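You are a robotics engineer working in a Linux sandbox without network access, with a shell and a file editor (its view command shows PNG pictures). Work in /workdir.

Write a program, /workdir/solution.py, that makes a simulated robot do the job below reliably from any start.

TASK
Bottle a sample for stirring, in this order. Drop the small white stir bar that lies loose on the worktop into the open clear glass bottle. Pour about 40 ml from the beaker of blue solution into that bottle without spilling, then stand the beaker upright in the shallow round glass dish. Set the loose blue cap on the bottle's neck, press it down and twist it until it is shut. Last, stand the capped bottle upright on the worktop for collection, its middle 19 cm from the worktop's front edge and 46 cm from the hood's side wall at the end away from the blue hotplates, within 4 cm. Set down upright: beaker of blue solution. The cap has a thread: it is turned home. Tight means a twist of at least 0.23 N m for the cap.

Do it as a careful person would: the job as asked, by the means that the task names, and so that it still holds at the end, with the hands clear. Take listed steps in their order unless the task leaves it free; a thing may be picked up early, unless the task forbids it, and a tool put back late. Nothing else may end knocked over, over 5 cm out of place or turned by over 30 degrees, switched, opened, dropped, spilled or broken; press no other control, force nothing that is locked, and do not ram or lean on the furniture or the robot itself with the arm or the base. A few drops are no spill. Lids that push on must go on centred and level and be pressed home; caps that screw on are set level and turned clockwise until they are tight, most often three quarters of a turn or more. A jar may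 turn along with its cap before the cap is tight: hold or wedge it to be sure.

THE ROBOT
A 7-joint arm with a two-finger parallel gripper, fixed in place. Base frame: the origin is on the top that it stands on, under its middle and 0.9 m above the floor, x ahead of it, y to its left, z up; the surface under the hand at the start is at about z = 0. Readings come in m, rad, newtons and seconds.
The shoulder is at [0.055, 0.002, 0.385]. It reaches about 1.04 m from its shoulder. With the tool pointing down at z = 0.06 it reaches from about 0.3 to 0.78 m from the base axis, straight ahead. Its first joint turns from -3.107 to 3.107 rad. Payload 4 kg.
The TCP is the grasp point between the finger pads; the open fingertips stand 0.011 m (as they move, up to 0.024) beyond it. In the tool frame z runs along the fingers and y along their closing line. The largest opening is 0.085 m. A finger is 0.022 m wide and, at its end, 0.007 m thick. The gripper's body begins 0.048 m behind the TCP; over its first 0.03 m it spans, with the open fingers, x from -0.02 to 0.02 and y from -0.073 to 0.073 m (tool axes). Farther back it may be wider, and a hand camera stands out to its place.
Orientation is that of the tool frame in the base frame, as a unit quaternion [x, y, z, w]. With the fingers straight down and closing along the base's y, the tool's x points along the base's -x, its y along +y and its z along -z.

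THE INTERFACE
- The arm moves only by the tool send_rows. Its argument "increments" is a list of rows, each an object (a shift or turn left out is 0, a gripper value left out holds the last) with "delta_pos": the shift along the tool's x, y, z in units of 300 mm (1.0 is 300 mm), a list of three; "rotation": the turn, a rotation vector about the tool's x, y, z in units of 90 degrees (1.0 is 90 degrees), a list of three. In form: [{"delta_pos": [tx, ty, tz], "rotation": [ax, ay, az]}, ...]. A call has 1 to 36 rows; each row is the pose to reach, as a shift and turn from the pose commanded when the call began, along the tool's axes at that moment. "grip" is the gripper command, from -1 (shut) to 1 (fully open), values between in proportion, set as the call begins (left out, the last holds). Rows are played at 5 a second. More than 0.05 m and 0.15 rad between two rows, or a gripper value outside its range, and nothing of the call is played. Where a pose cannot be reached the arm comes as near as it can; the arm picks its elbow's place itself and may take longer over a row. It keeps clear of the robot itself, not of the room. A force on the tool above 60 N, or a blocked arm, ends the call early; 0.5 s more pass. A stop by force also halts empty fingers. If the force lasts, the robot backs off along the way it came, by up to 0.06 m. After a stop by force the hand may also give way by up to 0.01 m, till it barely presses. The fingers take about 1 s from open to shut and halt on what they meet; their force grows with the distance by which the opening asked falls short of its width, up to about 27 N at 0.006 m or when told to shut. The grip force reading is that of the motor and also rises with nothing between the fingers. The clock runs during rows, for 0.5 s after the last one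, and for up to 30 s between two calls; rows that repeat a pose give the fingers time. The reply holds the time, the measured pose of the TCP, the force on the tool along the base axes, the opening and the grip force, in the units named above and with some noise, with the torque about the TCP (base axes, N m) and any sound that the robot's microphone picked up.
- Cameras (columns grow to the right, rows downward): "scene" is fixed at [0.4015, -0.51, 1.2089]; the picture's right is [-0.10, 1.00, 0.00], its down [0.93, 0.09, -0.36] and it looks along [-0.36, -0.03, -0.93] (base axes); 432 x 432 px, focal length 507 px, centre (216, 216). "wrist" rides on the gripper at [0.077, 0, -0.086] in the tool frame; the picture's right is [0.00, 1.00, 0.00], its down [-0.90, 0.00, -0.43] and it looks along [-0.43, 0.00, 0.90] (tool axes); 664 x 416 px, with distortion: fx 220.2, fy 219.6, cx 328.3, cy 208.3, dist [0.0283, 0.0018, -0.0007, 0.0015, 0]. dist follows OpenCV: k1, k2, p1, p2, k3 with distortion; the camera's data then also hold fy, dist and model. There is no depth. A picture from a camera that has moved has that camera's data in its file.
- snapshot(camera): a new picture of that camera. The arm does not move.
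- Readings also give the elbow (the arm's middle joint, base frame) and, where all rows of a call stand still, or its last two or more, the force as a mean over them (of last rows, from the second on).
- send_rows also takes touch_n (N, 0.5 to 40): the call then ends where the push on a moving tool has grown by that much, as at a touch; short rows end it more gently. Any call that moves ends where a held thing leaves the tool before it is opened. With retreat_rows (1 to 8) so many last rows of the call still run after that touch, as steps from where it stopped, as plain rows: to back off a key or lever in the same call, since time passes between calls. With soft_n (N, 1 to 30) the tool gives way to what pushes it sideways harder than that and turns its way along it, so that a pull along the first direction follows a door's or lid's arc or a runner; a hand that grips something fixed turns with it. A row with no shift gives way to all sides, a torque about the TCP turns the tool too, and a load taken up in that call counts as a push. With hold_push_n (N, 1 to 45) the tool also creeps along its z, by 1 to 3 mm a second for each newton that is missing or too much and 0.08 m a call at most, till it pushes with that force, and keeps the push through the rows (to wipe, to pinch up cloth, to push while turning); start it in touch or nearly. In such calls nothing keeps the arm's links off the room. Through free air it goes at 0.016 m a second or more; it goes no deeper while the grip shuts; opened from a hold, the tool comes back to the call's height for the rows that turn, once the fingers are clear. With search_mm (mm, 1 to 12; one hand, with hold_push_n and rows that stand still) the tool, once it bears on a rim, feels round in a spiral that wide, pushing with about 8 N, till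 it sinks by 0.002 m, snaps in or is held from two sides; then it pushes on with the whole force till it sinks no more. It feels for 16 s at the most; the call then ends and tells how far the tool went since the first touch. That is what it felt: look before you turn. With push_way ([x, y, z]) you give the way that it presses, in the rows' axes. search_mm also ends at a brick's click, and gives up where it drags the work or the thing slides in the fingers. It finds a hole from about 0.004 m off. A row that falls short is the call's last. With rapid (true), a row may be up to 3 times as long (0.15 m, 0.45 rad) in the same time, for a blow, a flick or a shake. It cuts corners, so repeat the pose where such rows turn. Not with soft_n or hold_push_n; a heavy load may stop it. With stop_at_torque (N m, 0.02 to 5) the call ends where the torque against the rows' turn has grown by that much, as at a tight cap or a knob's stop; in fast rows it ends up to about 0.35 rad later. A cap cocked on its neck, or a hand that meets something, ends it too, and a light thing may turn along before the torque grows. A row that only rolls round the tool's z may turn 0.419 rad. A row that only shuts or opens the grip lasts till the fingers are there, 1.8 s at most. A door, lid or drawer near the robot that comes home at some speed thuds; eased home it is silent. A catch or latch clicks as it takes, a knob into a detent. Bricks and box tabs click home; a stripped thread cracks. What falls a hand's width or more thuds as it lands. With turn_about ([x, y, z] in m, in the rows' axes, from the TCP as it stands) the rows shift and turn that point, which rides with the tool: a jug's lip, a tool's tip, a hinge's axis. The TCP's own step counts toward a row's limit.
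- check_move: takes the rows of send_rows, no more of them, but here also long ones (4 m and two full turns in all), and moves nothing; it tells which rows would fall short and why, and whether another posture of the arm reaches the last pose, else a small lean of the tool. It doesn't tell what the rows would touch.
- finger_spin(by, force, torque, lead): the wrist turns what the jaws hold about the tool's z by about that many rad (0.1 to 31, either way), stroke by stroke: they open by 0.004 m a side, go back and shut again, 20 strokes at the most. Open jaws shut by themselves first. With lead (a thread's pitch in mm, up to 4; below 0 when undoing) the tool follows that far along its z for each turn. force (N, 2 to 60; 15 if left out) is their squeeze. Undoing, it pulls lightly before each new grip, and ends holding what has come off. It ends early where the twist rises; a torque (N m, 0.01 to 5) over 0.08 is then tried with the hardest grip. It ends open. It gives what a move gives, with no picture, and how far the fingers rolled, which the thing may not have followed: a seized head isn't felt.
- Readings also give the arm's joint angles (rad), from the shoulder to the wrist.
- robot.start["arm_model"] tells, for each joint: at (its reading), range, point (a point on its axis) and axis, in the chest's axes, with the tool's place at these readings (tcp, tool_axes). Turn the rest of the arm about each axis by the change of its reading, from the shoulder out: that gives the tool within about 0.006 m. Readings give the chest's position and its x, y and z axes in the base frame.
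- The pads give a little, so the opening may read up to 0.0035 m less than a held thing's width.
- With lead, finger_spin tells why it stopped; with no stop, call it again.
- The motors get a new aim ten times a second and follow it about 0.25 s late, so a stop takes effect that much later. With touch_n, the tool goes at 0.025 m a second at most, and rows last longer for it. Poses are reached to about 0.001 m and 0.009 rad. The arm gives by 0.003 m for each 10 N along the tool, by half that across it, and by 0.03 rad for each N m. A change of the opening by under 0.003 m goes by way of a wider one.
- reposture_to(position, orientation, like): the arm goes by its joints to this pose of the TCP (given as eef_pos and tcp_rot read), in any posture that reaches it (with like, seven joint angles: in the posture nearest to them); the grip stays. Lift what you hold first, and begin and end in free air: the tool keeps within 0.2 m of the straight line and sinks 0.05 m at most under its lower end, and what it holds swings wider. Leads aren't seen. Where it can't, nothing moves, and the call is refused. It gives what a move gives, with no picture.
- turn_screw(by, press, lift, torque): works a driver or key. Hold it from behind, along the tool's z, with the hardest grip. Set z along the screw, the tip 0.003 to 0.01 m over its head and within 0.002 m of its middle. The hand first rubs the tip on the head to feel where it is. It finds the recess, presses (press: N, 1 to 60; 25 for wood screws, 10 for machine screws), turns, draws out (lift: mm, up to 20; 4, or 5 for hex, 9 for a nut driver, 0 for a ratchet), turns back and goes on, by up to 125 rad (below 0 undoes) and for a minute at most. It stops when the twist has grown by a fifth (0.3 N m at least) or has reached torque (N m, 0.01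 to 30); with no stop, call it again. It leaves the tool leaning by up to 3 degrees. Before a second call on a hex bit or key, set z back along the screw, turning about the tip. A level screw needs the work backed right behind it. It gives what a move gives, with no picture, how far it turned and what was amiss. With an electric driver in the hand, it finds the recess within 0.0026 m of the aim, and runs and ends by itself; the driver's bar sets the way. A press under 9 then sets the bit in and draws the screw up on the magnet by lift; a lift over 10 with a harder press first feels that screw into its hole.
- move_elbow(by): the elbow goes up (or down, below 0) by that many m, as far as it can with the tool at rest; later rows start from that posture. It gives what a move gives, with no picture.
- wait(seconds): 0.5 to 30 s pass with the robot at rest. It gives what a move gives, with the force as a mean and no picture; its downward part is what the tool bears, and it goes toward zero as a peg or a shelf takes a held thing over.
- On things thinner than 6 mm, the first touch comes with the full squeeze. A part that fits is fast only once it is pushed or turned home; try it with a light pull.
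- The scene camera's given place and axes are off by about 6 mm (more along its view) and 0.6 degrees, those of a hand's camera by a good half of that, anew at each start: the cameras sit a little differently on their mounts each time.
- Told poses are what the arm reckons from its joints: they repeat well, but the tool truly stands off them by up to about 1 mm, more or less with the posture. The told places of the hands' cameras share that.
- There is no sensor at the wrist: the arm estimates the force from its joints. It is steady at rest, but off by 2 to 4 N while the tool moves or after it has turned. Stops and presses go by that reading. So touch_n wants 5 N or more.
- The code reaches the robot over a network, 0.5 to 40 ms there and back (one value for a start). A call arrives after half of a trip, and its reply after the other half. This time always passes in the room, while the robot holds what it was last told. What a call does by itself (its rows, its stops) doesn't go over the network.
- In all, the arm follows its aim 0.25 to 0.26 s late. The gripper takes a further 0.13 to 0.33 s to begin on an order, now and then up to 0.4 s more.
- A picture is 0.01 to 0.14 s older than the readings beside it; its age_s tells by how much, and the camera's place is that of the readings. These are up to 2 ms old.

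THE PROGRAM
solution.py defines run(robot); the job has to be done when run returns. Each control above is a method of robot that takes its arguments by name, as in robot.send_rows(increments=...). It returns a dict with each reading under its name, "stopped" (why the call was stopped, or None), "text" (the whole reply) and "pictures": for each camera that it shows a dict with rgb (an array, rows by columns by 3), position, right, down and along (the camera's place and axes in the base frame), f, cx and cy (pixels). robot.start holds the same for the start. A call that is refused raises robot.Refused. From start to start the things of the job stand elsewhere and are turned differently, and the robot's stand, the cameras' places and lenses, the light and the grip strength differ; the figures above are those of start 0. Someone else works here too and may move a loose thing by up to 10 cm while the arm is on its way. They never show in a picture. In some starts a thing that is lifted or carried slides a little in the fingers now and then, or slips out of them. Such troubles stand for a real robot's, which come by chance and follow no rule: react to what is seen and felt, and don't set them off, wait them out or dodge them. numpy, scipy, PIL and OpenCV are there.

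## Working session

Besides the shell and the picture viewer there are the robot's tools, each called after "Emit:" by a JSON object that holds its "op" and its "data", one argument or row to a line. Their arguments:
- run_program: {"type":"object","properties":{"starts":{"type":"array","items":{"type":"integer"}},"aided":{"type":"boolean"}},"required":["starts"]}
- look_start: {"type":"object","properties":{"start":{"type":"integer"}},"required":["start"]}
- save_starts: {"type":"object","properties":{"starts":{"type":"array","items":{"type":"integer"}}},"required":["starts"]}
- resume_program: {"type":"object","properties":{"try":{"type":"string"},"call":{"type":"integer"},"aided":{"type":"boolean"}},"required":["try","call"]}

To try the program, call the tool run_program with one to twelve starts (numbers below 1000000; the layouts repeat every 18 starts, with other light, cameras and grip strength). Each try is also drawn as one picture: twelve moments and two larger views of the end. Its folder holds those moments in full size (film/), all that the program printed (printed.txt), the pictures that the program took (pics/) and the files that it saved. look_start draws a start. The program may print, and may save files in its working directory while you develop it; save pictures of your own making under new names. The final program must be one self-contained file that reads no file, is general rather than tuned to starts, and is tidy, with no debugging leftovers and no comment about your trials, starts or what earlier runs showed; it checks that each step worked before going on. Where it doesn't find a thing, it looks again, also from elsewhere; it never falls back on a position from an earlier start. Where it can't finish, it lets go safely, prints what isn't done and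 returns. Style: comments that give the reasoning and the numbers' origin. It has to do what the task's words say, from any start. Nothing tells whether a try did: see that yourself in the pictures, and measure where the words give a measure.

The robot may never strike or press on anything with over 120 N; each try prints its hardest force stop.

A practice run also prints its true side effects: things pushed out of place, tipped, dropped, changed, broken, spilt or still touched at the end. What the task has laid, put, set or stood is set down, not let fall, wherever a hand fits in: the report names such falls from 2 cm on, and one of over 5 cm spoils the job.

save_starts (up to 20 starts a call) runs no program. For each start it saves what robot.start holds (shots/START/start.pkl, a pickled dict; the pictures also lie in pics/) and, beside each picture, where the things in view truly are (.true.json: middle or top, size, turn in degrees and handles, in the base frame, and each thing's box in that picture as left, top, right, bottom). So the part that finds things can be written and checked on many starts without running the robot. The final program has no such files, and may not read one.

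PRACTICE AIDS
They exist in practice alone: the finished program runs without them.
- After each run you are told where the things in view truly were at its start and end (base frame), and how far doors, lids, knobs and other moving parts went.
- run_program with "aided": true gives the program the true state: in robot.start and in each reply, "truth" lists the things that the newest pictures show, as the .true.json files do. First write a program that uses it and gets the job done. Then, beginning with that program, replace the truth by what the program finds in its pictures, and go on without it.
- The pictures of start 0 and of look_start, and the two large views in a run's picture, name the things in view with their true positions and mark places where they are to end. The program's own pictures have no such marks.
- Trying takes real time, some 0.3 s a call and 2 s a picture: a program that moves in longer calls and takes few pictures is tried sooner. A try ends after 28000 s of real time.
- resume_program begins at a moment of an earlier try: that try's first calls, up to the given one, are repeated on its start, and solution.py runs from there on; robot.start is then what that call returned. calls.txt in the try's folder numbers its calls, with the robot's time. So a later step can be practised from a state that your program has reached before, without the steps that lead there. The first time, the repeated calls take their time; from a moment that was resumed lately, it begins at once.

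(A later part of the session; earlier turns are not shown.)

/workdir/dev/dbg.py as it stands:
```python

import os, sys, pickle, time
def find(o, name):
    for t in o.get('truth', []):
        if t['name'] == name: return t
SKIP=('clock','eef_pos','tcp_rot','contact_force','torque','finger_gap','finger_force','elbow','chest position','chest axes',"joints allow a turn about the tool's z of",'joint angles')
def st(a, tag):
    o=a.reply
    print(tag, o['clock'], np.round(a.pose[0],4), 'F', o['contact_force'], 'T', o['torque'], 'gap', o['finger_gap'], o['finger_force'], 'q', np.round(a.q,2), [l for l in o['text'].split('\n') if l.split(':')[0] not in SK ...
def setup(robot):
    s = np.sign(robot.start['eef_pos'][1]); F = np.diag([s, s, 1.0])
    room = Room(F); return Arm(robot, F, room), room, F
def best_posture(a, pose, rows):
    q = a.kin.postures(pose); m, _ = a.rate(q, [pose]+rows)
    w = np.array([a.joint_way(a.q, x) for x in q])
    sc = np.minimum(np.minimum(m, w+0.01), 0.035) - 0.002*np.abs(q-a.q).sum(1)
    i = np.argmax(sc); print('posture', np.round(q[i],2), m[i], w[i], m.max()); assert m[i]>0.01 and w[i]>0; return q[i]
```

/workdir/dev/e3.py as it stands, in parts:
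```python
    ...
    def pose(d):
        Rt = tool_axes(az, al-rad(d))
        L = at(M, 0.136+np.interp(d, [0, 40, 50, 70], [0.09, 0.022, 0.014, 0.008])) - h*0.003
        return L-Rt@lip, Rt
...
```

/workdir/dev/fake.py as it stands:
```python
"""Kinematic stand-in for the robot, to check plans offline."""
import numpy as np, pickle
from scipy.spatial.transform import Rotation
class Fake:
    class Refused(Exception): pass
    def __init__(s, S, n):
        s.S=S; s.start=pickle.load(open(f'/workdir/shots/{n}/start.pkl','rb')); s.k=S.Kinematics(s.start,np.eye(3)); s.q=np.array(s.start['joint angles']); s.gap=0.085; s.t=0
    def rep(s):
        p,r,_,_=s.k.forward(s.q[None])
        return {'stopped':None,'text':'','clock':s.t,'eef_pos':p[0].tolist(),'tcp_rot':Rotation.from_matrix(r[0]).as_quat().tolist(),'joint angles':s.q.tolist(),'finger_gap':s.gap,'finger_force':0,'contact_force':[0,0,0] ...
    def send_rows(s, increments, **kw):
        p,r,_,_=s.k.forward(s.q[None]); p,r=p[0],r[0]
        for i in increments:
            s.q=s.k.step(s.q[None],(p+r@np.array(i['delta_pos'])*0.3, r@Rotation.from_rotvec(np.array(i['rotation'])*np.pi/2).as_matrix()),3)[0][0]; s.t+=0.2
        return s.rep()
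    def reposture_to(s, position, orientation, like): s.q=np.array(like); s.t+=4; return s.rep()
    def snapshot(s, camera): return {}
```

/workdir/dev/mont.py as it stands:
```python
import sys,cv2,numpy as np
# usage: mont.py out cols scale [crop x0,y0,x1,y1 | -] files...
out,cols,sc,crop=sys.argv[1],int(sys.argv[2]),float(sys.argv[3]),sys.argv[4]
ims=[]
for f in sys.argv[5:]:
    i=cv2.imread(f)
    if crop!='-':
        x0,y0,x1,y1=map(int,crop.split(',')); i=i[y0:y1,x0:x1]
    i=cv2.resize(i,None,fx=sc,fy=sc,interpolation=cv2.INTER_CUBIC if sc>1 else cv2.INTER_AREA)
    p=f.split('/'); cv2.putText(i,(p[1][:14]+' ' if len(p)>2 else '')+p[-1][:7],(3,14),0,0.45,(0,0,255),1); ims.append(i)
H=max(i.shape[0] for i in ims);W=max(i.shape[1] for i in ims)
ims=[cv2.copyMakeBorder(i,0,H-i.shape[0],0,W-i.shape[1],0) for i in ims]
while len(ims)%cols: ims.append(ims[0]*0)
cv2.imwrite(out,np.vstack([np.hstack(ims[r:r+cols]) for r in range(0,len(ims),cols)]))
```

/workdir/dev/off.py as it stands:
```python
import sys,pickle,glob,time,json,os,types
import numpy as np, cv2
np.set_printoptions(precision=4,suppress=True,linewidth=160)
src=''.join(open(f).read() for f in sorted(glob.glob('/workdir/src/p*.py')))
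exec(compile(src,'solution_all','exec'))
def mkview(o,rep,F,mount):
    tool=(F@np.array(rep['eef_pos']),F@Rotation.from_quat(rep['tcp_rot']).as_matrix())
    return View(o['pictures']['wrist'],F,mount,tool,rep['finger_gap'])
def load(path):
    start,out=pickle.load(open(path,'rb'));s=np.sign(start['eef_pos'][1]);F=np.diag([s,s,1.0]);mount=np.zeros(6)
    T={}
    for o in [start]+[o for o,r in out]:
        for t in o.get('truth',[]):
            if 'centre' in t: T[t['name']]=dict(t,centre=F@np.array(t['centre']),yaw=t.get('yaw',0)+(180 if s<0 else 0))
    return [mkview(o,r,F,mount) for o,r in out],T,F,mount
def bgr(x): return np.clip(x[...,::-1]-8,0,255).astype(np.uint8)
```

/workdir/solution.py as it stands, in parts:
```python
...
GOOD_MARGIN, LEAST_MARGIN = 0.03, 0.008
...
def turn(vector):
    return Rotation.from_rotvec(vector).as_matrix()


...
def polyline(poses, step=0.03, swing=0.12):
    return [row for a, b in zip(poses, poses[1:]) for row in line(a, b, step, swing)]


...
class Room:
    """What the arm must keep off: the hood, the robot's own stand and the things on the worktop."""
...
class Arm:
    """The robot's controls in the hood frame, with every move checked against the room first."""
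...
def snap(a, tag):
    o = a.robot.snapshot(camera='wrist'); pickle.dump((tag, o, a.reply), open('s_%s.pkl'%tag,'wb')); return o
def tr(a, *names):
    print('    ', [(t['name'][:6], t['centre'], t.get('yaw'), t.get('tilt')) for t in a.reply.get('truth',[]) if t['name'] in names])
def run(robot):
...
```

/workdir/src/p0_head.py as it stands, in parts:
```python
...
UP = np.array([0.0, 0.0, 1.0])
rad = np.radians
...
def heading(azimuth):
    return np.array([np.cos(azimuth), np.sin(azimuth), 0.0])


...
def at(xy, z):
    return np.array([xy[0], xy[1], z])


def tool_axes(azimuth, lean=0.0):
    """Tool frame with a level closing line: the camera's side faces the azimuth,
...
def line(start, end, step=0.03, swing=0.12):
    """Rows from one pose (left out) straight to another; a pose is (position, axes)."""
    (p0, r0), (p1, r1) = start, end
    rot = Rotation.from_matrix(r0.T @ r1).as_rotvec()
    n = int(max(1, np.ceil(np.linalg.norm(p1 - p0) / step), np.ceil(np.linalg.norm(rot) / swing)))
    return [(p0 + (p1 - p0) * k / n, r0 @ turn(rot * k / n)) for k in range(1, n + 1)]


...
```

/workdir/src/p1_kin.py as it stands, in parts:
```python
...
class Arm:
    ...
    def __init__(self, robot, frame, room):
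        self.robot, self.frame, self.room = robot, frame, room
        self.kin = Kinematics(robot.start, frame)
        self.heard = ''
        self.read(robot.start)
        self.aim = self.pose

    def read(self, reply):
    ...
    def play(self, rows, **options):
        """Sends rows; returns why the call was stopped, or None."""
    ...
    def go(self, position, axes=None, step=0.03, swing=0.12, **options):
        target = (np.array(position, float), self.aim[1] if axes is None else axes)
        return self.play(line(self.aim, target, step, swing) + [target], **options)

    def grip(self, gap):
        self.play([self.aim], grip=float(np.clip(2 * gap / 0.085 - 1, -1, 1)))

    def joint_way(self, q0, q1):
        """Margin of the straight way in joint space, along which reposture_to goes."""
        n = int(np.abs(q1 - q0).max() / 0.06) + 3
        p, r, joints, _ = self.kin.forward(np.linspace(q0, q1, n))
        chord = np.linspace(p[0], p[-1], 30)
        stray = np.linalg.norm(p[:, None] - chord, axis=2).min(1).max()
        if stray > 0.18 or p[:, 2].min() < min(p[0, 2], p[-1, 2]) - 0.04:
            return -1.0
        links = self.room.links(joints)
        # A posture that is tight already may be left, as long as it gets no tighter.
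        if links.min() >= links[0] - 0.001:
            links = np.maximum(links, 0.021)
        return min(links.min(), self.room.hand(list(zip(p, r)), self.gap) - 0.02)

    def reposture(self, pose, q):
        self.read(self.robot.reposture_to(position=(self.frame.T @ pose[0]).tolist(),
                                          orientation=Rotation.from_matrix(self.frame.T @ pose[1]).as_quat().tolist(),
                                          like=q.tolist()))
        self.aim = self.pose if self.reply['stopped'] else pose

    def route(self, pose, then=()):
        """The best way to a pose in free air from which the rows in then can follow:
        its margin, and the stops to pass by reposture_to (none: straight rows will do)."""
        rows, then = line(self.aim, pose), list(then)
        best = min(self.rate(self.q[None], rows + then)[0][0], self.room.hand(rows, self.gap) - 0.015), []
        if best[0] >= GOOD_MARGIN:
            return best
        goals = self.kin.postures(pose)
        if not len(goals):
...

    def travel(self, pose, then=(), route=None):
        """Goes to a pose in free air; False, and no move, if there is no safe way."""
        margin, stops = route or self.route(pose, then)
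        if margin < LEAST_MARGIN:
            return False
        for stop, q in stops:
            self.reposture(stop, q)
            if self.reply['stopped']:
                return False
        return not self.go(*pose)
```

```bash
cd /workdir && cat runs/008_start6/printed.txt | tail -20; cat runs/008_start6/calls.txt | cut -c1-300; python3 - <<'E'
import pickle
s=pickle.load(open('shots/6/start.pkl','rb'))
print(s['arm_model']['range'])
print(s['text'])
E
```

```text
  File "solution.py", line 714, in run
    assert a.travel((p+UP*0.06,R), line((p+UP*0.06,R),(p,R))); snap(a,'barover'); tr(a,'long stir bar')
           ~~~~~~~~^^^^^^^^^^^^^^^^^^^^^^^^^^^^^^^^^^^^^^^^^^
  File "solution.py", line 320, in travel
    self.reposture(stop, q)
    ~~~~~~~~~~~~~~^^^^^^^^^
  File "solution.py", line 278, in reposture
    self.read(self.robot.reposture_to(position=(self.frame.T @ pose[0]).tolist(),
              ~~~~~~~~~~~~~~~~~~~~~~~^^^^^^^^^^^^^^^^^^^^^^^^^^^^^^^^^^^^^^^^^^^^
                                      orientation=Rotation.from_matrix(self.frame.T @ pose[1]).as_quat().tolist(),
                                      ^^^^^^^^^^^^^^^^^^^^^^^^^^^^^^^^^^^^^^^^^^^^^^^^^^^^^^^^^^^^^^^^^^^^^^^^^^^^
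                                      like=q.tolist()))
                                      ^^^^^^^^^^^^^^^^
           ~~~~~~~~~~~~^^
Refused: it found no way there; nothing moved
1 8.5 s reposture_to
2 9.4 s send_rows
3 10.9 s send_rows
4 12.8 s send_rows
5 12.8 s snapshot
6 14.6 s send_rows
7 14.6 s snapshot
8 15.9 s send_rows
9 18.2 s send_rows
10 18.2 s snapshot
[[-3.05433, 3.05433], [-2.19911, 2.19911], [-3.05433, 3.05433], [0.03491, 2.53073], [-3.05433, 3.05433], [-2.04204, 2.04204], [-3.05433, 3.05433]]
clock: 0.0
eef_pos: [0.1695, 0.3358, 0.4613]
tcp_rot: [0.0, 1.0, 0.0, 0.0]
contact_force: [0.0, 0.0, 0.0]
torque: [0.0, 0.0, 0.0]
finger_gap: 0.0853
finger_force: 0.1
joint angles: [1.251, 0.096, 0.0, 1.578, 0.0, 1.468, 1.89]
elbow: [0.0778, 0.037, 0.804]
chest position: [0.0001, 0.0001, 0.3847]
chest axes: [[1.0, -0.0002, 0.0], [0.0002, 1.0, 0.0], [0.0, 0.0, 1.0]]
```

```bash
cd /workdir && cat > dev/t1.py <<'E'
exec(open('/workdir/dev/off.py').read())
exec(open('/workdir/dev/dbg.py').read())
import sys; sys.path.insert(0,'/workdir/dev')
from fake import Fake
S=types.SimpleNamespace(**globals())
robot=Fake(S,6)
a,room,F=setup(robot)
tag,o,rep=pickle.load(open('/workdir/runs/008_start6/s_barheld.pkl','rb'))
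a.read(rep); a.aim=a.pose
print(a.q,a.pose)
for t in rep.get('truth',[]): print(t['name'],t.get('centre'),t.get('yaw'),t.get('size'))
tj=json.load(open(glob.glob('/workdir/shots/6/pics/*scene.true.json')[0]))
M=F@np.array([t for t in (tj if isinstance(tj,list) else tj['things']) if t['name']=='sample bottle'][0]['centre'])
room.things = {'bottle': [(M[:2], 0.035, 0.136)]}
for azd in range(-30,220,20):
    R = tool_axes(rad(azd), rad(60)); end = np.array([-0.0245,0,0.0205])
    p = at(M,0.134)-0.004*heading(rad(azd))-R@end
    r=a.route((p+UP*0.06,R), line((p+UP*0.06,R),(p,R)))
    print(azd,round(r[0],3),[np.round(q,2) for _,q in r[1]])
E
python3 dev/t1.py
```

```text
[ 1.36   0.555 -0.637  1.801  0.407  0.918 -0.761] (array([-0.0352,  0.4157,  0.2465]), array([[ 0.1566,  0.9877,  0.0002],
       [ 0.9877, -0.1566,  0.0028],
       [ 0.0028, -0.0002, -1.    ]]))
long stir bar [-0.037, 0.408, 0.226] 81.0 [0.033, 0.01, 0.01]
sample bottle [0.031, 0.496, 0.068] 170.0 [0.07, 0.07, 0.136]
beaker of blue solution [0.058, 0.72, 0.038] -73.0 [0.059, 0.057, 0.076]
glass dish [-0.041, 0.772, 0.007] 178.0 [0.088, 0.088, 0.014]
hood worktop front None -90.0 [1.12, 0.23]
cap [0.01, 0.62, 0.013] -90.0 [0.047, 0.047, 0.026]
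conical flask [0.21, 0.38, 0.073] -90.0 [0.084, 0.084, 0.145]
lab beaker [0.21, 0.26, 0.048] -50.0 [0.075, 0.071, 0.095]
beaker of water [0.21, 0.15, 0.048] -90.0 [0.075, 0.071, 0.095]
small funnel [0.33, 0.38, 0.048] -90.0 [0.1, 0.085, 0.095]
water valve [-0.193, 0.37, -0.148] None None
cork ring [0.335, 0.52, 0.015] -90.0 [0.11, 0.11, 0.03]
-30 -0.046 []
-10 0.003 [array([ 1.83,  1.19, -0.57,  1.12,  1.12,  1.94, -2.67])]
10 0.015 [array([ 1.75,  1.14, -0.79,  1.49,  1.37,  1.89, -2.74])]
30 0.019 [array([ 1.7 ,  1.06, -0.83,  1.84,  1.56,  1.77, -2.77])]
50 0.018 [array([ 1.53,  1.12, -1.02,  2.16,  1.88,  1.85, -2.75])]
70 -0.058 []
90 -0.074 []
110 0.003 [array([ 0.51,  1.37, -1.29,  2.5 , -0.32, -0.99,  1.5 ])]
130 0.027 [array([ 0.48,  1.  , -0.87,  2.26, -2.21,  0.38, -2.75])]
150 0.03 [array([ 0.59,  0.95, -0.66,  1.96,  2.14, -0.63, -0.65])]
170 0.03 [array([ 0.62,  1.11, -0.8 ,  1.61, -0.38,  0.93,  2.08])]
190 0.03 [array([ 0.8 ,  1.2 , -0.76,  1.25, -0.23,  1.36,  2.09])]
210 0.027 [array([ 0.98,  1.37, -0.9 ,  0.84,  0.02,  1.77,  2.09])]
```

```bash
cd /workdir && python3 - <<'E'
import re
s=open('src/p1_kin.py').read()
s=s.replace("""        self.heard = ''
        self.read(robot.start)""","""        self.heard = ''
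        self.refused = []
        self.read(robot.start)""")
s=s.replace("""        n = int(np.abs(q1 - q0).max() / 0.06) + 3
""","""        if any(np.abs(np.r_[q0, q1] - way).max() < 0.3 for way in self.refused):
            return -1.0
        n = int(np.abs(q1 - q0).max() / 0.06) + 3
""")
old=s[s.index("    def reposture(self, pose, q):"):s.index("    def route(")]
new='''    def reposture(self, pose, q):
        """False if the robot finds no way there; that way is then not asked for again."""
        try:
            self.read(self.robot.reposture_to(
                position=(self.frame.T @ pose[0]).tolist(),
                orientation=Rotation.from_matrix(self.frame.T @ pose[1]).as_quat().tolist(), like=q.tolist()))
        except self.robot.Refused:
            self.refused.append(np.r_[self.q, q])
            return False
        self.aim = self.pose if self.reply['stopped'] else pose
        return not self.reply['stopped']

'''
s=s.replace(old,new)
old=s[s.index("    def travel("):]
new='''    def travel(self, pose, then=()):
        """Goes to a pose in free air; False if there is no safe way."""
        for _ in range(6):
            margin, stops = self.route(pose, then)
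            if margin < LEAST_MARGIN:
                break
            if all(self.reposture(*stop) for stop in stops):
                return not self.go(*pose)
        return False
'''
s=s.replace(old,new)
open('src/p1_kin.py','w').write(s)
E
cat > dev/e5.py <<'E'
def snap(a, tag):
    o = a.robot.snapshot(camera='wrist'); pickle.dump((tag, o, a.reply), open('s_%s.pkl'%tag,'wb')); return o
def tr(a, *names):
    print('    ', [(t['name'][:6], t['centre'], t.get('yaw'), t.get('tilt')) for t in a.reply.get('truth',[]) if t['name'] in names])
def run(robot):
    a, room, F = setup(robot)
    T = lambda n: F@np.array(find(robot.start, n)['centre'])
    M, P = T('sample bottle'), T('long stir bar')
    room.things = {'bottle': [(M[:2], 0.035, 0.136)]}
    end = np.array([-0.0245,0,0.0205]); best=(-1,)
    for az in rad(find(robot.start,'long stir bar')['yaw'])+np.array([0,np.pi]):
        R = tool_axes(az); g = at(P+0.008*heading(az), 0.026)
        for az2 in rad([0,30,140,160,180,200]):
            R2 = tool_axes(az2, rad(60)); p = at(M,0.134)-0.004*heading(az2)-R2@end
            rows = polyline([(g+UP*0.2,R),(g,R),(g+UP*0.2,R),(p+UP*0.06,R2),(p,R2)])
            m = a.route((g+UP*0.2,R), rows)[0]
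            if m>best[0]: best=(m,R,g,R2,p,rows,az2)
    m,R,g,R2,p,rows,az2=best; print(m, az2)
    assert a.travel((g+UP*0.2, R), rows)
    a.grip(0.03); a.go(g+UP*0.04); snap(a,'barpre'); a.go(g, step=0.01); st(a,'bar at'); snap(a,'barat')
    a.grip(0); st(a,'grip'); a.go(g+UP*0.2); st(a,'lift'); snap(a,'barheld'); tr(a,'long stir bar')
    a.go(p+UP*0.06,R2); snap(a,'barover'); tr(a,'long stir bar')
    a.go(p, step=0.01); snap(a,'barin'); a.grip(0.022); st(a,'drop'); snap(a,'bardrop'); tr(a,'long stir bar')
    a.go(p+UP*0.08); a.grip(0.085)
    R=tool_axes(az2,rad(25)); assert a.travel((at(M,0.29)-R@[0.077,0,-0.086],R)); snap(a,'barcheck')
    C = np.array([0.01,0.62,0.026]); R = tool_axes(rad(180))
    o = at(M,0.138)
    assert a.travel((C+UP*0.2,R), polyline([(C+UP*0.2,R),(C,R),(C+UP*0.2,R),(at(M,0.2),R),(o,R),(o,tool_axes(rad(90))),(o,tool_axes(0))]))
    a.grip(0.07); a.go(C+UP*0.05); snap(a,'cappre'); a.go(C, step=0.01); a.grip(0); st(a,'cap'); snap(a,'capat')
    a.go(C+UP*0.18); a.go(at(M,0.19)); snap(a,'capover'); tr(a,'cap','sample bottle')
    a.go(at(M,0.17), step=0.01)
    a.go(at(M,0.13), step=0.002, touch_n=6); st(a,'touch'); snap(a,'captouch'); tr(a,'cap','sample bottle')
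    a.play([a.aim]*5, hold_push_n=12, search_mm=4); st(a,'search'); tr(a,'cap','sample bottle')
    for k in range(7):
        p,R=a.aim
        a.play([(p,R@turn(UP*0.1*(i+1))) for i in range(4)], hold_push_n=20); st(a,'turn%d'%k); snap(a,'t%d'%k); tr(a,'cap','sample bottle')
E
sed -i "s/^def tr(a, \*names):/def tr(a, *names):/; s/for t in a.reply.get('truth',\[\])/for t in a.last.get('truth',[])/; s/pickle.dump((tag, o, a.reply), open('s_%s.pkl'%tag,'wb')); return o/a.last=o; pickle.dump((tag, o, a.reply), open('s_%s.pkl'%tag,'wb')); return o/" dev/e5.py
cat src/p*.py dev/dbg.py dev/e5.py > solution.py
```

```text
(no output)
```

Emit:
{"op": "run_program", "data": {
  "starts": [6],
  "aided": true
}}

```text
start 6: the program ran to its end; ended at 85 s after 50 calls; force stops 0; side effects: bottle clear/cap is still touched; picture: runs/009_start6/film.png
truly, at the start (base frame, m): long stir bar middle [-0.037, 0.408, 0.005], turned 81.0 degrees; sample bottle middle [0.031, 0.496, 0.068], turned 170.0 degrees; beaker of blue solution middle [0.058, 0.72, 0.038], turned -73.0 degrees; glass dish middle [-0.041, 0.772, 0.007], turned 178.0 degrees; hood worktop front top [0.015, 0.41, 0.0], turned -90.0 degrees; conical flask middle [0.21, 0.38, 0.073], turned -90.0 degrees; lab beaker middle [0.21, 0.26, 0.048], turned -50.0 degrees
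truly, at the end (base frame, m): sample bottle middle [0.03, 0.497, 0.068], turned 171.0 degrees; beaker of blue solution middle [0.058, 0.72, 0.038], turned -73.0 degrees; glass dish middle [-0.041, 0.772, 0.007], turned 178.0 degrees; hood worktop front top [0.015, 0.41, 0.0], turned -90.0 degrees; cap middle [0.03, 0.497, 0.132], turned 109.0 degrees; conical flask middle [0.21, 0.38, 0.073], turned -90.0 degrees; lab beaker middle [0.21, 0.26, 0.048], turned -50.0 degrees; cork ring middle [0.335, 0.52, 0.015], turned -90.0 degrees; sponge middle [0.325, 0.635, 0.016]; water valve middle [-0.193, 0.37, -0.148], turned to 0.0 degrees (shut 0.0, open 180.0); jar lid middle [0.31, 0.775, 0.09], turned -90.0 degrees; salt jar middle [0.31, 0.775, 0.047], turned -90.0 degrees
truly, parts that move: water valve turns from 0 (shut) to 180 (open) degrees: 0 at the start, 0 to 0 on the way, 0 at the end; nitrogen valve turns from 0 (shut) to 180 (open) degrees: 0 at the start, 0 to 0 on the way, 0 at the end; digital scale tare button slides from 0 (shut) to 2 (open) mm: -0 at the start, -0 to -0 on the way, -0 at the end; hood fan switch turns from -11 (shut) to 11 (open) degrees: 11 at the start, 11 to 11 on the way, 11 at the end
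1  0.81  0.99  1.04] ['mean force: [0.18, -0.76, -0.43]']
     [('sample', [0.031, 0.496, 0.068], 170.0, 0), ('cap', [0.031, 0.496, 0.177], -90.0, 0)]
touch 58.4 [0.031  0.496  0.1458] F [0.2, -0.6, -0.5] T [0.05, 0.32, 0.07] gap 0.0467 33.6 q [ 1.19  0.91 -0.75  1.64  0.76  0.9   0.9 ] ["stopped in row 16: the force on the tool changed by as much as was asked; the commanded pose now lies on the row's line, as far along as the tool got"]
     [('sample', [0.031, 0.496, 0.068], 170.0, 0), ('cap', [0.031, 0.496, 0.133], -90.0, 0)]
search 75.6 [0.0302 0.4963 0.1461] F [2.3, -0.8, 6.9] T [-0.05, -0.02, -0.19] gap 0.0467 33.5 q [ 1.19  0.91 -0.75  1.64  0.75  0.9   0.91] ['mean force: [1.1, -0.48, 6.06]', 'the tool went since the first touch: [-0.0006, 0.0002, 0.0]']
     [('sample', [0.031, 0.496, 0.068], 170.0, 0), ('cap', [0.031, 0.496, 0.133], -90.0, 0)]
turn0 76.9 [0.0301 0.4964 0.1458] F [3.0, -3.7, 19.4] T [-0.25, 0.25, -0.03] gap 0.0467 33.3 q [ 1.25  0.87 -0.65  1.65  0.66  0.85  0.57] []
     [('sample', [0.031, 0.497, 0.068], 171.0, 0), ('cap', [0.031, 0.497, 0.133], -113.0, 0)]
turn1 78.2 [0.0303 0.4969 0.1454] F [3.0, -4.9, 21.2] T [-0.01, 0.35, -0.08] gap 0.0467 33.4 q [ 1.3   0.84 -0.55  1.65  0.57  0.82  0.25] []
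     [('sample', [0.031, 0.497, 0.068], 171.0, 0), ('cap', [0.031, 0.497, 0.133], -136.0, 0)]
turn2 79.5 [0.0302 0.4969 0.1452] F [2.0, -3.8, 18.9] T [0.02, 0.26, -0.16] gap 0.0467 33.7 q [ 1.36  0.82 -0.44  1.65  0.46  0.78 -0.07] []
     [('sample', [0.031, 0.497, 0.068], 171.0, 0), ('cap', [0.03, 0.497, 0.133], -159.0, 0)]
turn3 80.9 [0.0304 0.4971 0.1449] F [1.5, -3.7, 18.8] T [0.0, -0.01, -0.15] gap 0.0467 33.5 q [ 1.42  0.79 -0.34  1.65  0.36  0.76 -0.38] []
     [('sample', [0.03, 0.497, 0.068], 171.0, 0), ('cap', [0.03, 0.497, 0.132], 178.0, 0)]
turn4 82.2 [0.0301 0.497  0.1447] F [1.9, -2.5, 18.4] T [0.0, 0.33, -0.37] gap 0.0467 33.4 q [ 1.49  0.78 -0.22  1.65  0.24  0.74 -0.69] []
     [('sample', [0.03, 0.497, 0.068], 171.0, 0), ('cap', [0.03, 0.497, 0.132], 155.0, 0)]
turn5 83.5 [0.0302 0.4971 0.1444] F [2.0, -3.7, 20.1] T [0.13, 0.31, -0.38] gap 0.0467 33.6 q [ 1.56  0.77 -0.12  1.65  0.13  0.73 -0.99] []
     [('sample', [0.03, 0.497, 0.068], 171.0, 0), ('cap', [0.03, 0.497, 0.132], 133.0, 0)]
turn6 84.9 [0.0302 0.4969 0.1442] F [0.4, -2.6, 19.4] T [-0.22, 0.17, -0.27] gap 0.0467 33.4 q [ 1.63  0.76 -0.    1.66  0.01  0.72 -1.3 ] []
     [('sample', [0.03, 0.497, 0.068], 171.0, 0), ('cap', [0.03, 0.497, 0.132], 109.0, 0)]
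```

```bash
cd /workdir && head -c 2500 runs/009_start6/printed.txt; ls runs/009_start6/pics | grep png; python3 dev/mont.py view/a.png 3 0.8 - $(ls runs/009_start6/pics/*wrist.png | sed -n '2,13p')
```

```text
0.03 2.792526803190927
bar at 13.0 [-0.038   0.3998  0.0261] F [1.8, -0.9, 0.1] T [-0.03, -0.07, 0.42] gap 0.0305 0.0 q [ 1.6   0.96 -0.31  1.96  0.82  0.35  1.99] []
grip 14.5 [-0.038   0.3998  0.0262] F [1.5, -0.4, 0.0] T [-0.07, -0.12, 0.38] gap 0.01 34.1 q [ 1.6   0.96 -0.31  1.96  0.82  0.35  1.99] ['mean force: [1.47, -0.36, 0.04]']
lift 16.6 [-0.0385  0.3997  0.2261] F [0.1, 0.8, -2.0] T [-0.31, -0.45, 0.17] gap 0.01 33.5 q [ 1.33  0.59 -0.7   1.87  0.49  0.87  2.27] []
     [('long s', [-0.037, 0.408, 0.205], 81.0, 1)]
     [('long s', [0.027, 0.497, 0.208], -20.0, 60)]
drop 23.9 [0.0395 0.4927 0.1653] F [-1.6, -2.0, -0.5] T [0.3, -0.28, -0.12] gap 0.0224 0.0 q [ 0.56  1.21 -0.8   1.77 -0.47  0.64  2.2 ] ['mean force: [-1.24, -1.86, -0.53]', 'heard: thud']
     [('long s', [0.04, 0.491, 0.012], -36.0, 23)]
cap 50.0 [0.0097 0.6198 0.0255] F [0.2, -0.8, -0.4] T [0.09, -0.14, 0.05] gap 0.0467 33.4 q [ 1.36  1.29 -0.68  1.11  0.81  0.99  1.04] ['mean force: [0.18, -0.76, -0.43]']
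     [('sample', [0.031, 0.496, 0.068], 170.0, 0), ('cap', [0.031, 0.496, 0.177], -90.0, 0)]
touch 58.4 [0.031  0.496  0.1458] F [0.2, -0.6, -0.5] T [0.05, 0.32, 0.07] gap 0.0467 33.6 q [ 1.19  0.91 -0.75  1.64  0.76  0.9   0.9 ] ["stopped in row 16: the force on the tool changed by as much as was asked; the commanded pose now lies on the row's line, as far along as the tool got"]
     [('sample', [0.031, 0.496, 0.068], 170.0, 0), ('cap', [0.031, 0.496, 0.133], -90.0, 0)]
search 75.6 [0.0302 0.4963 0.1461] F [2.3, -0.8, 6.9] T [-0.05, -0.02, -0.19] gap 0.0467 33.5 q [ 1.19  0.91 -0.75  1.64  0.75  0.9   0.91] ['mean force: [1.1, -0.48, 6.06]', 'the tool went since the first touch: [-0.0006, 0.0002, 0.0]']
     [('sample', [0.031, 0.496, 0.068], 170.0, 0), ('cap', [0.031, 0.496, 0.133], -90.0, 0)]
turn0 76.9 [0.0301 0.4964 0.1458] F [3.0, -3.7, 19.4] T [-0.25, 0.25, -0.03] gap 0.0467 33.3 q [ 1.25  0.87 -0.65  1.65  0.66  0.85  0.57] []
     [('sample', [0.031, 0.497, 0.068], 171.0, 0), ('cap', [0.031, 0.497, 0.133], -113.0, 0)]
turn1 78.2 [0.0303 0.4969 0.1454] F [3.0, -4.9, 21.2] T [-0.01, 0.35, -0.08] gap 0.0467 33.4 q [ 1.3   0.84 -0.55  1.65  0.57  0.82  0.25] []
     [('sample', [0.031, 0.497, 0.068], 171.0, 0), ('cap', [0.031, 0.497, 0.133], -136.0, 0)]
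turn2 79.5 [0.0302 0.4969 0.1452] F [2.0, -3.8, 18.9] T [0.02, 0.26, -0.16] gap 0.0467 33.7 q [ 1.36  0.82 -0.44  1.65  0.46  0.78 -0.07] []
     [('sample', [0.031, 0.497, 0.068], 171.0, 0), ('cap', [0.03, 0.497, 0.133],000_scene.png
000_wrist.png
006_wrist.png
009_wrist.png
012_wrist.png
015_wrist.png
017_wrist.png
019_wrist.png
024_wrist.png
032_wrist.png
036_wrist.png
040_wrist.png
043_wrist.png
047_wrist.png
049_wrist.png
051_wrist.png
054_wrist.png
056_wrist.png
058_wrist.png
060_wrist.png
```

View /workdir/view/a.png

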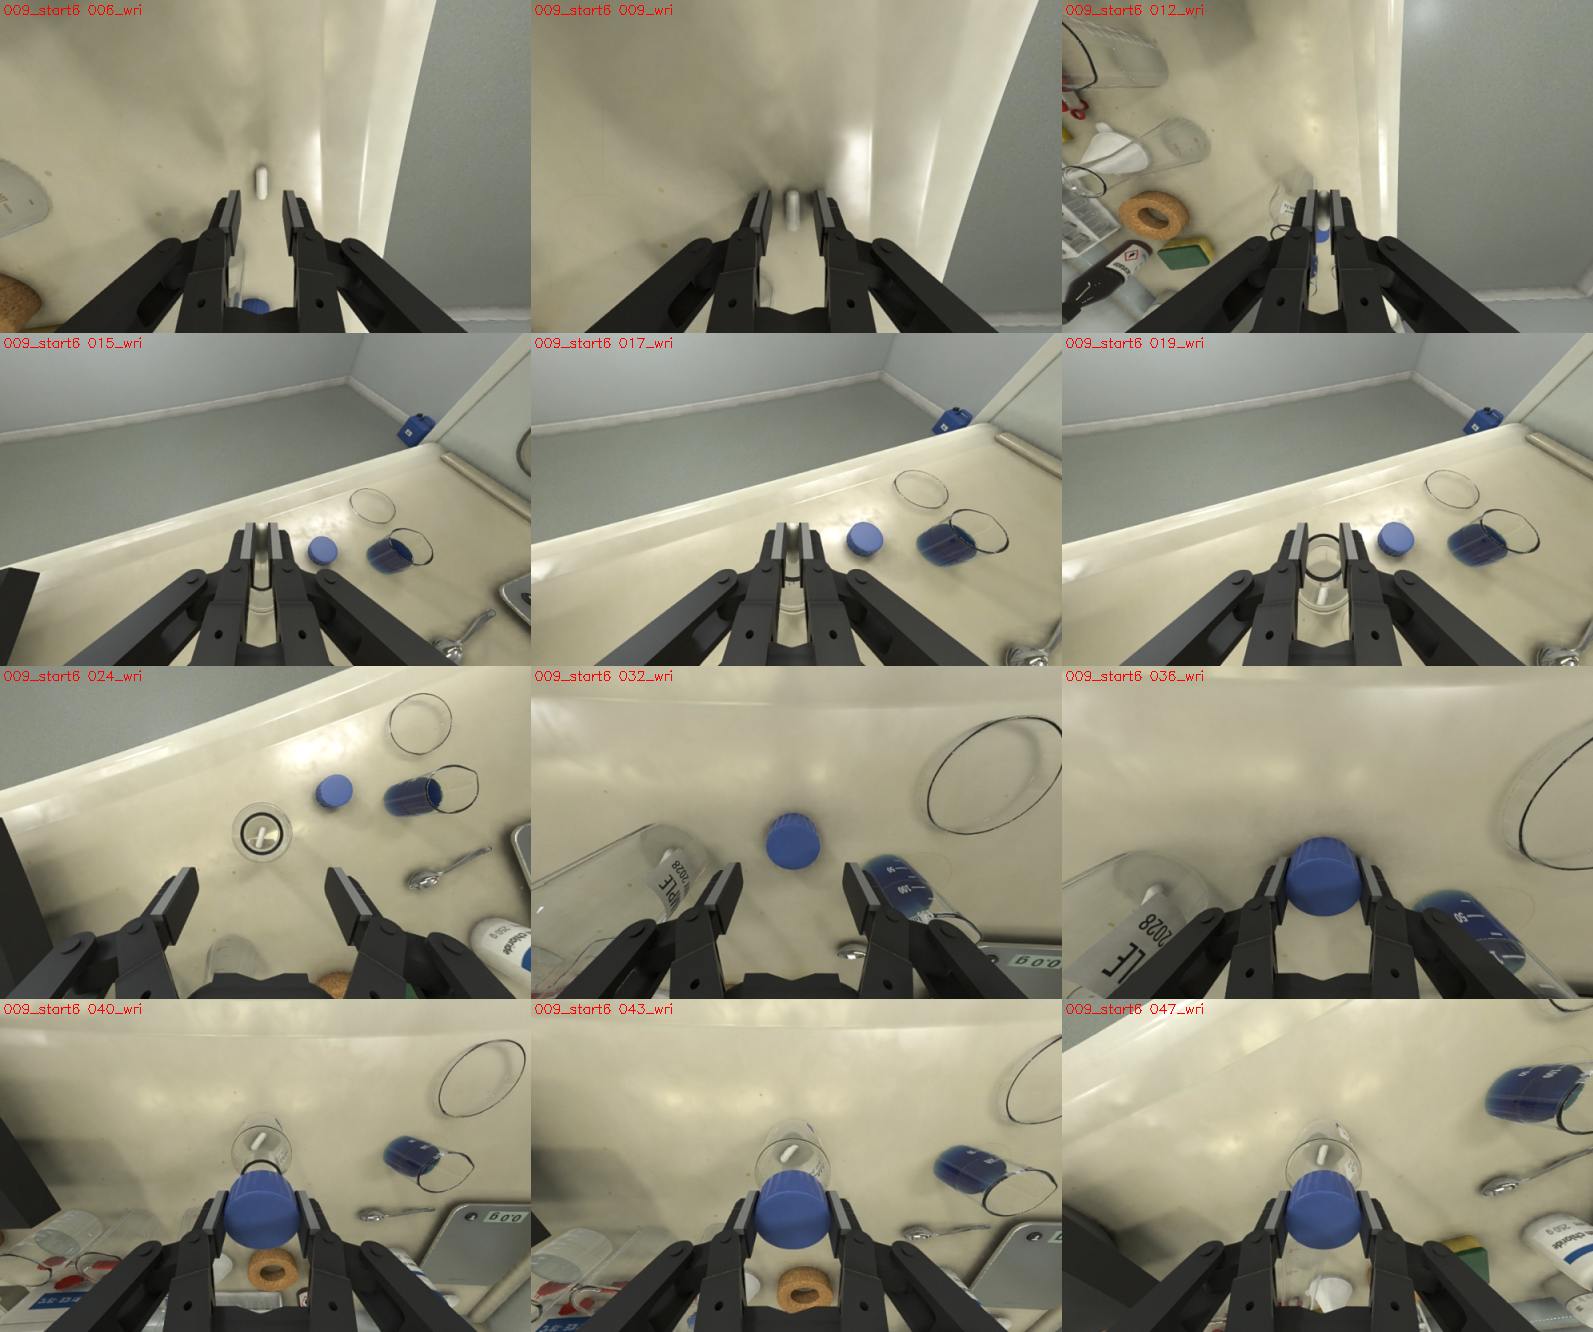

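```bash
cd /workdir && tail -5 runs/009_start6/calls.txt; python3 - <<'E'
import pickle
tag,o,rep=pickle.load(open('runs/009_start6/s_t6.pkl','rb'))
for t in o['truth']:
    if t['name'] in('cap','sample bottle'): print(t)
print(rep['text']); print(rep.keys()); print(o.keys())
E
cat > dev/e6.py <<'E'
def snap(a, tag):
    o = a.robot.snapshot(camera='wrist'); a.last=o; pickle.dump((tag, o, a.reply), open('s_%s.pkl'%tag,'wb')); return o
def tr(a, *names):
    print('    ', [(t['name'][:6], t['centre'], t.get('yaw'), t.get('tilt')) for t in a.last.get('truth',[]) if t['name'] in names])
def s2(a,tag):
    o=a.reply
    print(tag, o['clock'], np.round(a.pose[0],4), 'az %.1f'%np.degrees(np.arctan2(a.pose[1][1,0],a.pose[1][0,0])), 'F', o['contact_force'], 'T', o['torque'], 'gap', o['finger_gap'], [l for l in o['text'].split('\n') if l.split(':')[0] not in SKIP])
def run(robot):
    st0=pickle.load(open('/workdir/shots/6/start.pkl','rb')); now=robot.start; robot.start=dict(st0, **{k:v for k,v in now.items() if k not in('arm_model','chest axes','chest position')})
    F=np.eye(3); room=Room(F); a=Arm(robot,F,room)
    for rep in range(3):
        a.grip(0.06); p,R=a.aim
        a.go(p, R@turn(-UP*2.4), swing=0.3); a.grip(0); s2(a,'regrip'); snap(a,'r%d'%rep); tr(a,'cap','sample bottle')
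        for k in range(6):
            p,R=a.aim
            a.play([(p,R@turn(UP*0.1*(i+1))) for i in range(4)], hold_push_n=20); s2(a,'turn%d'%k); snap(a,'t%d'%k); tr(a,'cap','sample bottle')
E
cat src/p*.py dev/dbg.py dev/e6.py > solution.py
```

```text
46 82.2 s snapshot
47 83.5 s send_rows
48 83.5 s snapshot
49 84.9 s send_rows
50 84.9 s snapshot
{'name': 'sample bottle', 'centre': [0.03, 0.497, 0.068], 'size': [0.07, 0.07, 0.136], 'yaw': 171.0, 'tilt': 0, 'foot_top_z': [0.0, 0.136]}
{'name': 'cap', 'centre': [0.03, 0.497, 0.132], 'size': [0.047, 0.047, 0.026], 'yaw': 109.0, 'tilt': 0, 'foot_top_z': [0.119, 0.145]}
clock: 84.9
eef_pos: [0.0302, 0.4969, 0.1442]
tcp_rot: [0.986, 0.169, 0.003, 0.0]
contact_force: [0.4, -2.6, 19.4]
torque: [-0.22, 0.17, -0.27]
finger_gap: 0.0467
finger_force: 33.4
joint angles: [1.628, 0.761, -0.003, 1.658, 0.012, 0.723, -1.3]
elbow: [0.0489, 0.29, 0.6889]
joints allow a turn about the tool's z of: [2.618, -5.236]
chest position: [0.0001, -0.0, 0.3847]
chest axes: [[1.0, 0.0, 0.0], [0.0, 1.0, 0.0003], [0.0, -0.0003, 1.0]]
dict_keys(['stopped', 'text', 'clock', 'eef_pos', 'tcp_rot', 'contact_force', 'torque', 'finger_gap', 'finger_force', 'joint angles', 'elbow', "joints allow a turn about the tool's z of", 'chest position', 'chest axes', 'truth', 'pictures'])
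dict_keys(['stopped', 'text', 'taken', 'truth', 'pictures'])
```

Emit:
{"op": "resume_program", "data": {
  "try": "009_start6",
  "call": 49,
  "aided": true
}}

```text
start 6: the program ran to its end; ended at 127 s after 48 calls; force stops 0; side effects: bottle clear is still touched; picture: runs/010_start6/film.png
truly, at the start (base frame, m): long stir bar middle [-0.037, 0.408, 0.005], turned 81.0 degrees; sample bottle middle [0.031, 0.496, 0.068], turned 170.0 degrees; beaker of blue solution middle [0.058, 0.72, 0.038], turned -73.0 degrees; glass dish middle [-0.041, 0.772, 0.007], turned 178.0 degrees; hood worktop front top [0.015, 0.41, 0.0], turned -90.0 degrees; conical flask middle [0.21, 0.38, 0.073], turned -90.0 degrees; lab beaker middle [0.21, 0.26, 0.048], turned -50.0 degrees
truly, at the end (base frame, m): sample bottle middle [0.036, 0.503, 0.068], turned -84.0 degrees; beaker of blue solution middle [0.058, 0.72, 0.038], turned -73.0 degrees; glass dish middle [-0.041, 0.772, 0.007], turned 178.0 degrees; hood worktop front top [0.015, 0.41, 0.0], turned -90.0 degrees; cap middle [0.036, 0.503, 0.13], turned 78.0 degrees; conical flask middle [0.21, 0.38, 0.073], turned -90.0 degrees; lab beaker middle [0.21, 0.26, 0.048], turned -50.0 degrees; cork ring middle [0.335, 0.52, 0.015], turned -90.0 degrees; small funnel middle [0.33, 0.38, 0.048], turned -90.0 degrees; sponge middle [0.325, 0.635, 0.016]; water valve middle [-0.193, 0.37, -0.148], turned to 0.0 degrees (shut 0.0, open 180.0); jar lid middle [0.31, 0.775, 0.09], turned -90.0 degrees; salt jar middle [0.31, 0.775, 0.047], turned -90.0 degrees; digital probe thermometer middle [0.402, 0.261, 0.007], turned -90.0 degrees
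truly, parts that move: water valve turns from 0 (shut) to 180 (open) degrees: 0 at the start, 0 to 0 on the way, 0 at the end; nitrogen valve turns from 0 (shut) to 180 (open) degrees: 0 at the start, 0 to 0 on the way, 0 at the end; digital scale tare button slides from 0 (shut) to 2 (open) mm: -0 at the start, -0 to -0 on the way, -0 at the end; hood fan switch turns from -11 (shut) to 11 (open) degrees: 11 at the start, 11 to 11 on the way, 11 at the end
 106.2 [0.0276 0.4987 0.1246] az 134.5 F [-0.8, -2.7, 20.4] T [0.07, 0.39, 0.03] gap 0.0464 []
     [('sample', [0.028, 0.498, 0.068], 149.0, 0), ('cap', [0.028, 0.498, 0.13], -48.0, 0)]
turn1 107.6 [0.0285 0.4987 0.1246] az 112.0 F [-0.6, -0.8, 20.9] T [0.05, 0.48, -0.09] gap 0.0464 []
     [('sample', [0.029, 0.498, 0.068], 127.0, 0), ('cap', [0.029, 0.498, 0.13], -71.0, 0)]
turn2 108.9 [0.0292 0.5    0.1245] az 88.5 F [0.5, 0.7, 19.4] T [0.0, 0.25, -0.08] gap 0.0464 []
     [('sample', [0.029, 0.499, 0.068], 103.0, 0), ('cap', [0.029, 0.499, 0.13], -94.0, 0)]
turn3 110.2 [0.0297 0.4999 0.1246] az 65.9 F [0.9, 0.1, 19.6] T [0.31, 0.18, -0.16] gap 0.0464 []
     [('sample', [0.03, 0.499, 0.068], 81.0, 0), ('cap', [0.03, 0.499, 0.13], -117.0, 0)]
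turn4 111.6 [0.0311 0.499  0.1247] az 42.8 F [1.0, 0.6, 20.6] T [-0.09, -0.02, -0.3] gap 0.0464 []
     [('sample', [0.031, 0.499, 0.068], 58.0, 0), ('cap', [0.031, 0.499, 0.13], -140.0, 0)]
turn5 112.9 [0.0313 0.499  0.1247] az 19.9 F [3.6, -0.7, 20.8] T [0.21, 0.32, -0.1] gap 0.0464 []
     [('sample', [0.031, 0.499, 0.068], 35.0, 0), ('cap', [0.031, 0.499, 0.13], -163.0, 0)]
regrip 118.9 [0.029  0.4958 0.1187] az 156.8 F [2.0, -1.1, 7.9] T [0.1, 0.5, -0.15] gap 0.0516 ['mean force: [1.41, -0.46, 5.33]']
     [('sample', [0.023, 0.499, 0.068], 51.0, 0), ('cap', [0.023, 0.499, 0.13], -146.0, 0)]
turn0 120.3 [0.0279 0.4982 0.1193] az 134.8 F [-1.6, 0.6, 21.6] T [-0.22, 0.2, -0.03] gap 0.0513 []
     [('sample', [0.023, 0.504, 0.068], 30.0, 0), ('cap', [0.023, 0.504, 0.13], -168.0, 0)]
turn1 121.6 [0.0282 0.4997 0.1199] az 111.8 F [-2.5, 1.8, 19.2] T [0.39, 0.0, -0.06] gap 0.0505 []
     [('sample', [0.026, 0.507, 0.068], 7.0, 0), ('cap', [0.026, 0.507, 0.13], 169.0, 0)]
turn2 122.9 [0.0283 0.4992 0.1203] az 88.9 F [1.6, 0.4, 22.0] T [0.25, 0.46, -0.08] gap 0.05 []
     [('sample', [0.029, 0.507, 0.068], -16.0, 0), ('cap', [0.029, 0.507, 0.13], 147.0, 0)]
turn3 124.8 [0.0297 0.4997 0.1212] az 65.6 F [0.3, 0.5, 20.1] T [0.4, 0.22, -0.15] gap 0.0497 []
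     [('sample', [0.033, 0.507, 0.068], -39.0, 0), ('cap', [0.033, 0.507, 0.13], 124.0, 0)]
turn4 126.1 [0.029  0.4992 0.1217] az 43.1 F [0.3, -0.9, 21.0] T [0.36, 0.44, -0.15] gap 0.0489 []
     [('sample', [0.034, 0.505, 0.068], -61.0, 0), ('cap', [0.034, 0.505, 0.13], 101.0, 0)]
turn5 127.4 [0.0293 0.4996 0.1224] az 20.0 F [0.6, -0.7, 21.7] T [0.44, 0.42, -0.19] gap 0.0483 []
     [('sample', [0.036, 0.503, 0.068], -84.0, 0), ('cap', [0.036, 0.503, 0.13], 78.0, 0)]
```

```bash
cd /workdir && head -18 runs/010_start6/printed.txt
```

```text
regrip 90.9 [0.0292 0.4954 0.1337] az 157.0 F [-0.2, -0.5, -0.5] T [0.28, 0.14, -0.12] gap 0.0459 ['mean force: [-0.39, -0.8, -0.73]']
     [('sample', [0.03, 0.496, 0.068], 171.0, 0), ('cap', [0.03, 0.495, 0.132], 109.0, 0)]
turn0 92.2 [0.0298 0.4962 0.1335] az 134.3 F [0.9, -4.0, 19.6] T [-0.24, 0.22, -0.18] gap 0.0459 []
     [('sample', [0.031, 0.496, 0.068], 170.0, 0), ('cap', [0.03, 0.496, 0.131], 87.0, 0)]
turn1 93.5 [0.0301 0.4964 0.1332] az 111.3 F [1.3, -4.3, 20.1] T [0.01, 0.3, -0.29] gap 0.0459 []
     [('sample', [0.031, 0.496, 0.068], 170.0, 0), ('cap', [0.03, 0.496, 0.131], 64.0, 0)]
turn2 94.9 [0.0303 0.4965 0.133 ] az 88.5 F [2.4, -3.6, 20.3] T [-0.13, 0.27, -0.31] gap 0.0459 []
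     [('sample', [0.03, 0.496, 0.068], 170.0, 0), ('cap', [0.03, 0.496, 0.131], 41.0, 0)]
turn3 96.2 [0.0306 0.4965 0.1327] az 65.5 F [0.0, -3.5, 19.1] T [-0.04, 0.14, -0.35] gap 0.0459 []
     [('sample', [0.03, 0.496, 0.068], 169.0, 0), ('cap', [0.03, 0.496, 0.131], 18.0, 0)]
turn4 97.5 [0.0308 0.4965 0.1325] az 42.5 F [1.7, -5.9, 18.1] T [0.25, 0.37, -0.31] gap 0.0459 []
     [('sample', [0.03, 0.496, 0.068], 169.0, 0), ('cap', [0.03, 0.496, 0.13], -5.0, 0)]
turn5 98.9 [0.0309 0.4966 0.1323] az 19.7 F [1.7, -4.8, 18.7] T [0.06, 0.36, -0.22] gap 0.0459 []
     [('sample', [0.03, 0.497, 0.068], 169.0, 0), ('cap', [0.03, 0.497, 0.13], -28.0, 0)]
regrip 104.9 [0.0294 0.4964 0.1244] az 157.0 F [-0.3, 1.3, 2.7] T [0.02, -0.02, -0.16] gap 0.0464 ['mean force: [0.11, 0.67, 1.58]']
     [('sample', [0.03, 0.497, 0.068], 172.0, 0), ('cap', [0.03, 0.496, 0.13], -26.0, 0)]
turn0 106.2 [0.0276 0.4987 0.1246] az 134.5 F [-0.8, -2.7, 20.4] T [0.07, 0.39, 0.03] gap 0.0464 []
     [('sample', [0.028, 0.498, 0.068], 149.0, 0), ('cap', [0.028, 0.498, 0.13], -48.0, 0)]
```

```bash
cd /workdir && python3 - <<'E'
s=open('dev/e6.py').read()
s=s[:s.index("    for rep in range(3):")]+'''    def regrip(back, z):
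        a.grip(0.06); a.aim=a.pose; p,R=a.aim
        a.go(at(p,z), R@turn(-UP*back), swing=0.3); a.grip(0); s2(a,'regrip'); snap(a,'r'); tr(a,'cap','sample bottle')
    def tw(n, step, **kw):
        p,R=a.aim
        a.play([(p,R@turn(UP*step*(i+1))) for i in range(n)], **kw); s2(a,'turn'); snap(a,'t'); tr(a,'cap','sample bottle')
    regrip(3.0, 0.143)
    a.play([a.aim]*8, hold_push_n=38); s2(a,'push')
    tw(15,0.1,hold_push_n=38, stop_at_torque=0.3)
    tw(30,0.05,hold_push_n=38, stop_at_torque=0.3)
    for k in range(3): tw(6,0.05,hold_push_n=38)
    regrip(3.0, 0.143)
    a.play([a.aim]*8, hold_push_n=38); s2(a,'push')
    for tq in (0.15,0.25,0.35,0.45): tw(10,0.05,hold_push_n=38, stop_at_torque=tq); a.grip(0.06); a.aim=a.pose; a.go(at(a.aim[0],0.143)); a.grip(0); a.play([a.aim]*8, hold_push_n=38)
'''
open('dev/e6.py','w').write(s)
E
cat src/p*.py dev/dbg.py dev/e6.py > solution.py
```

```text
(no output)
```

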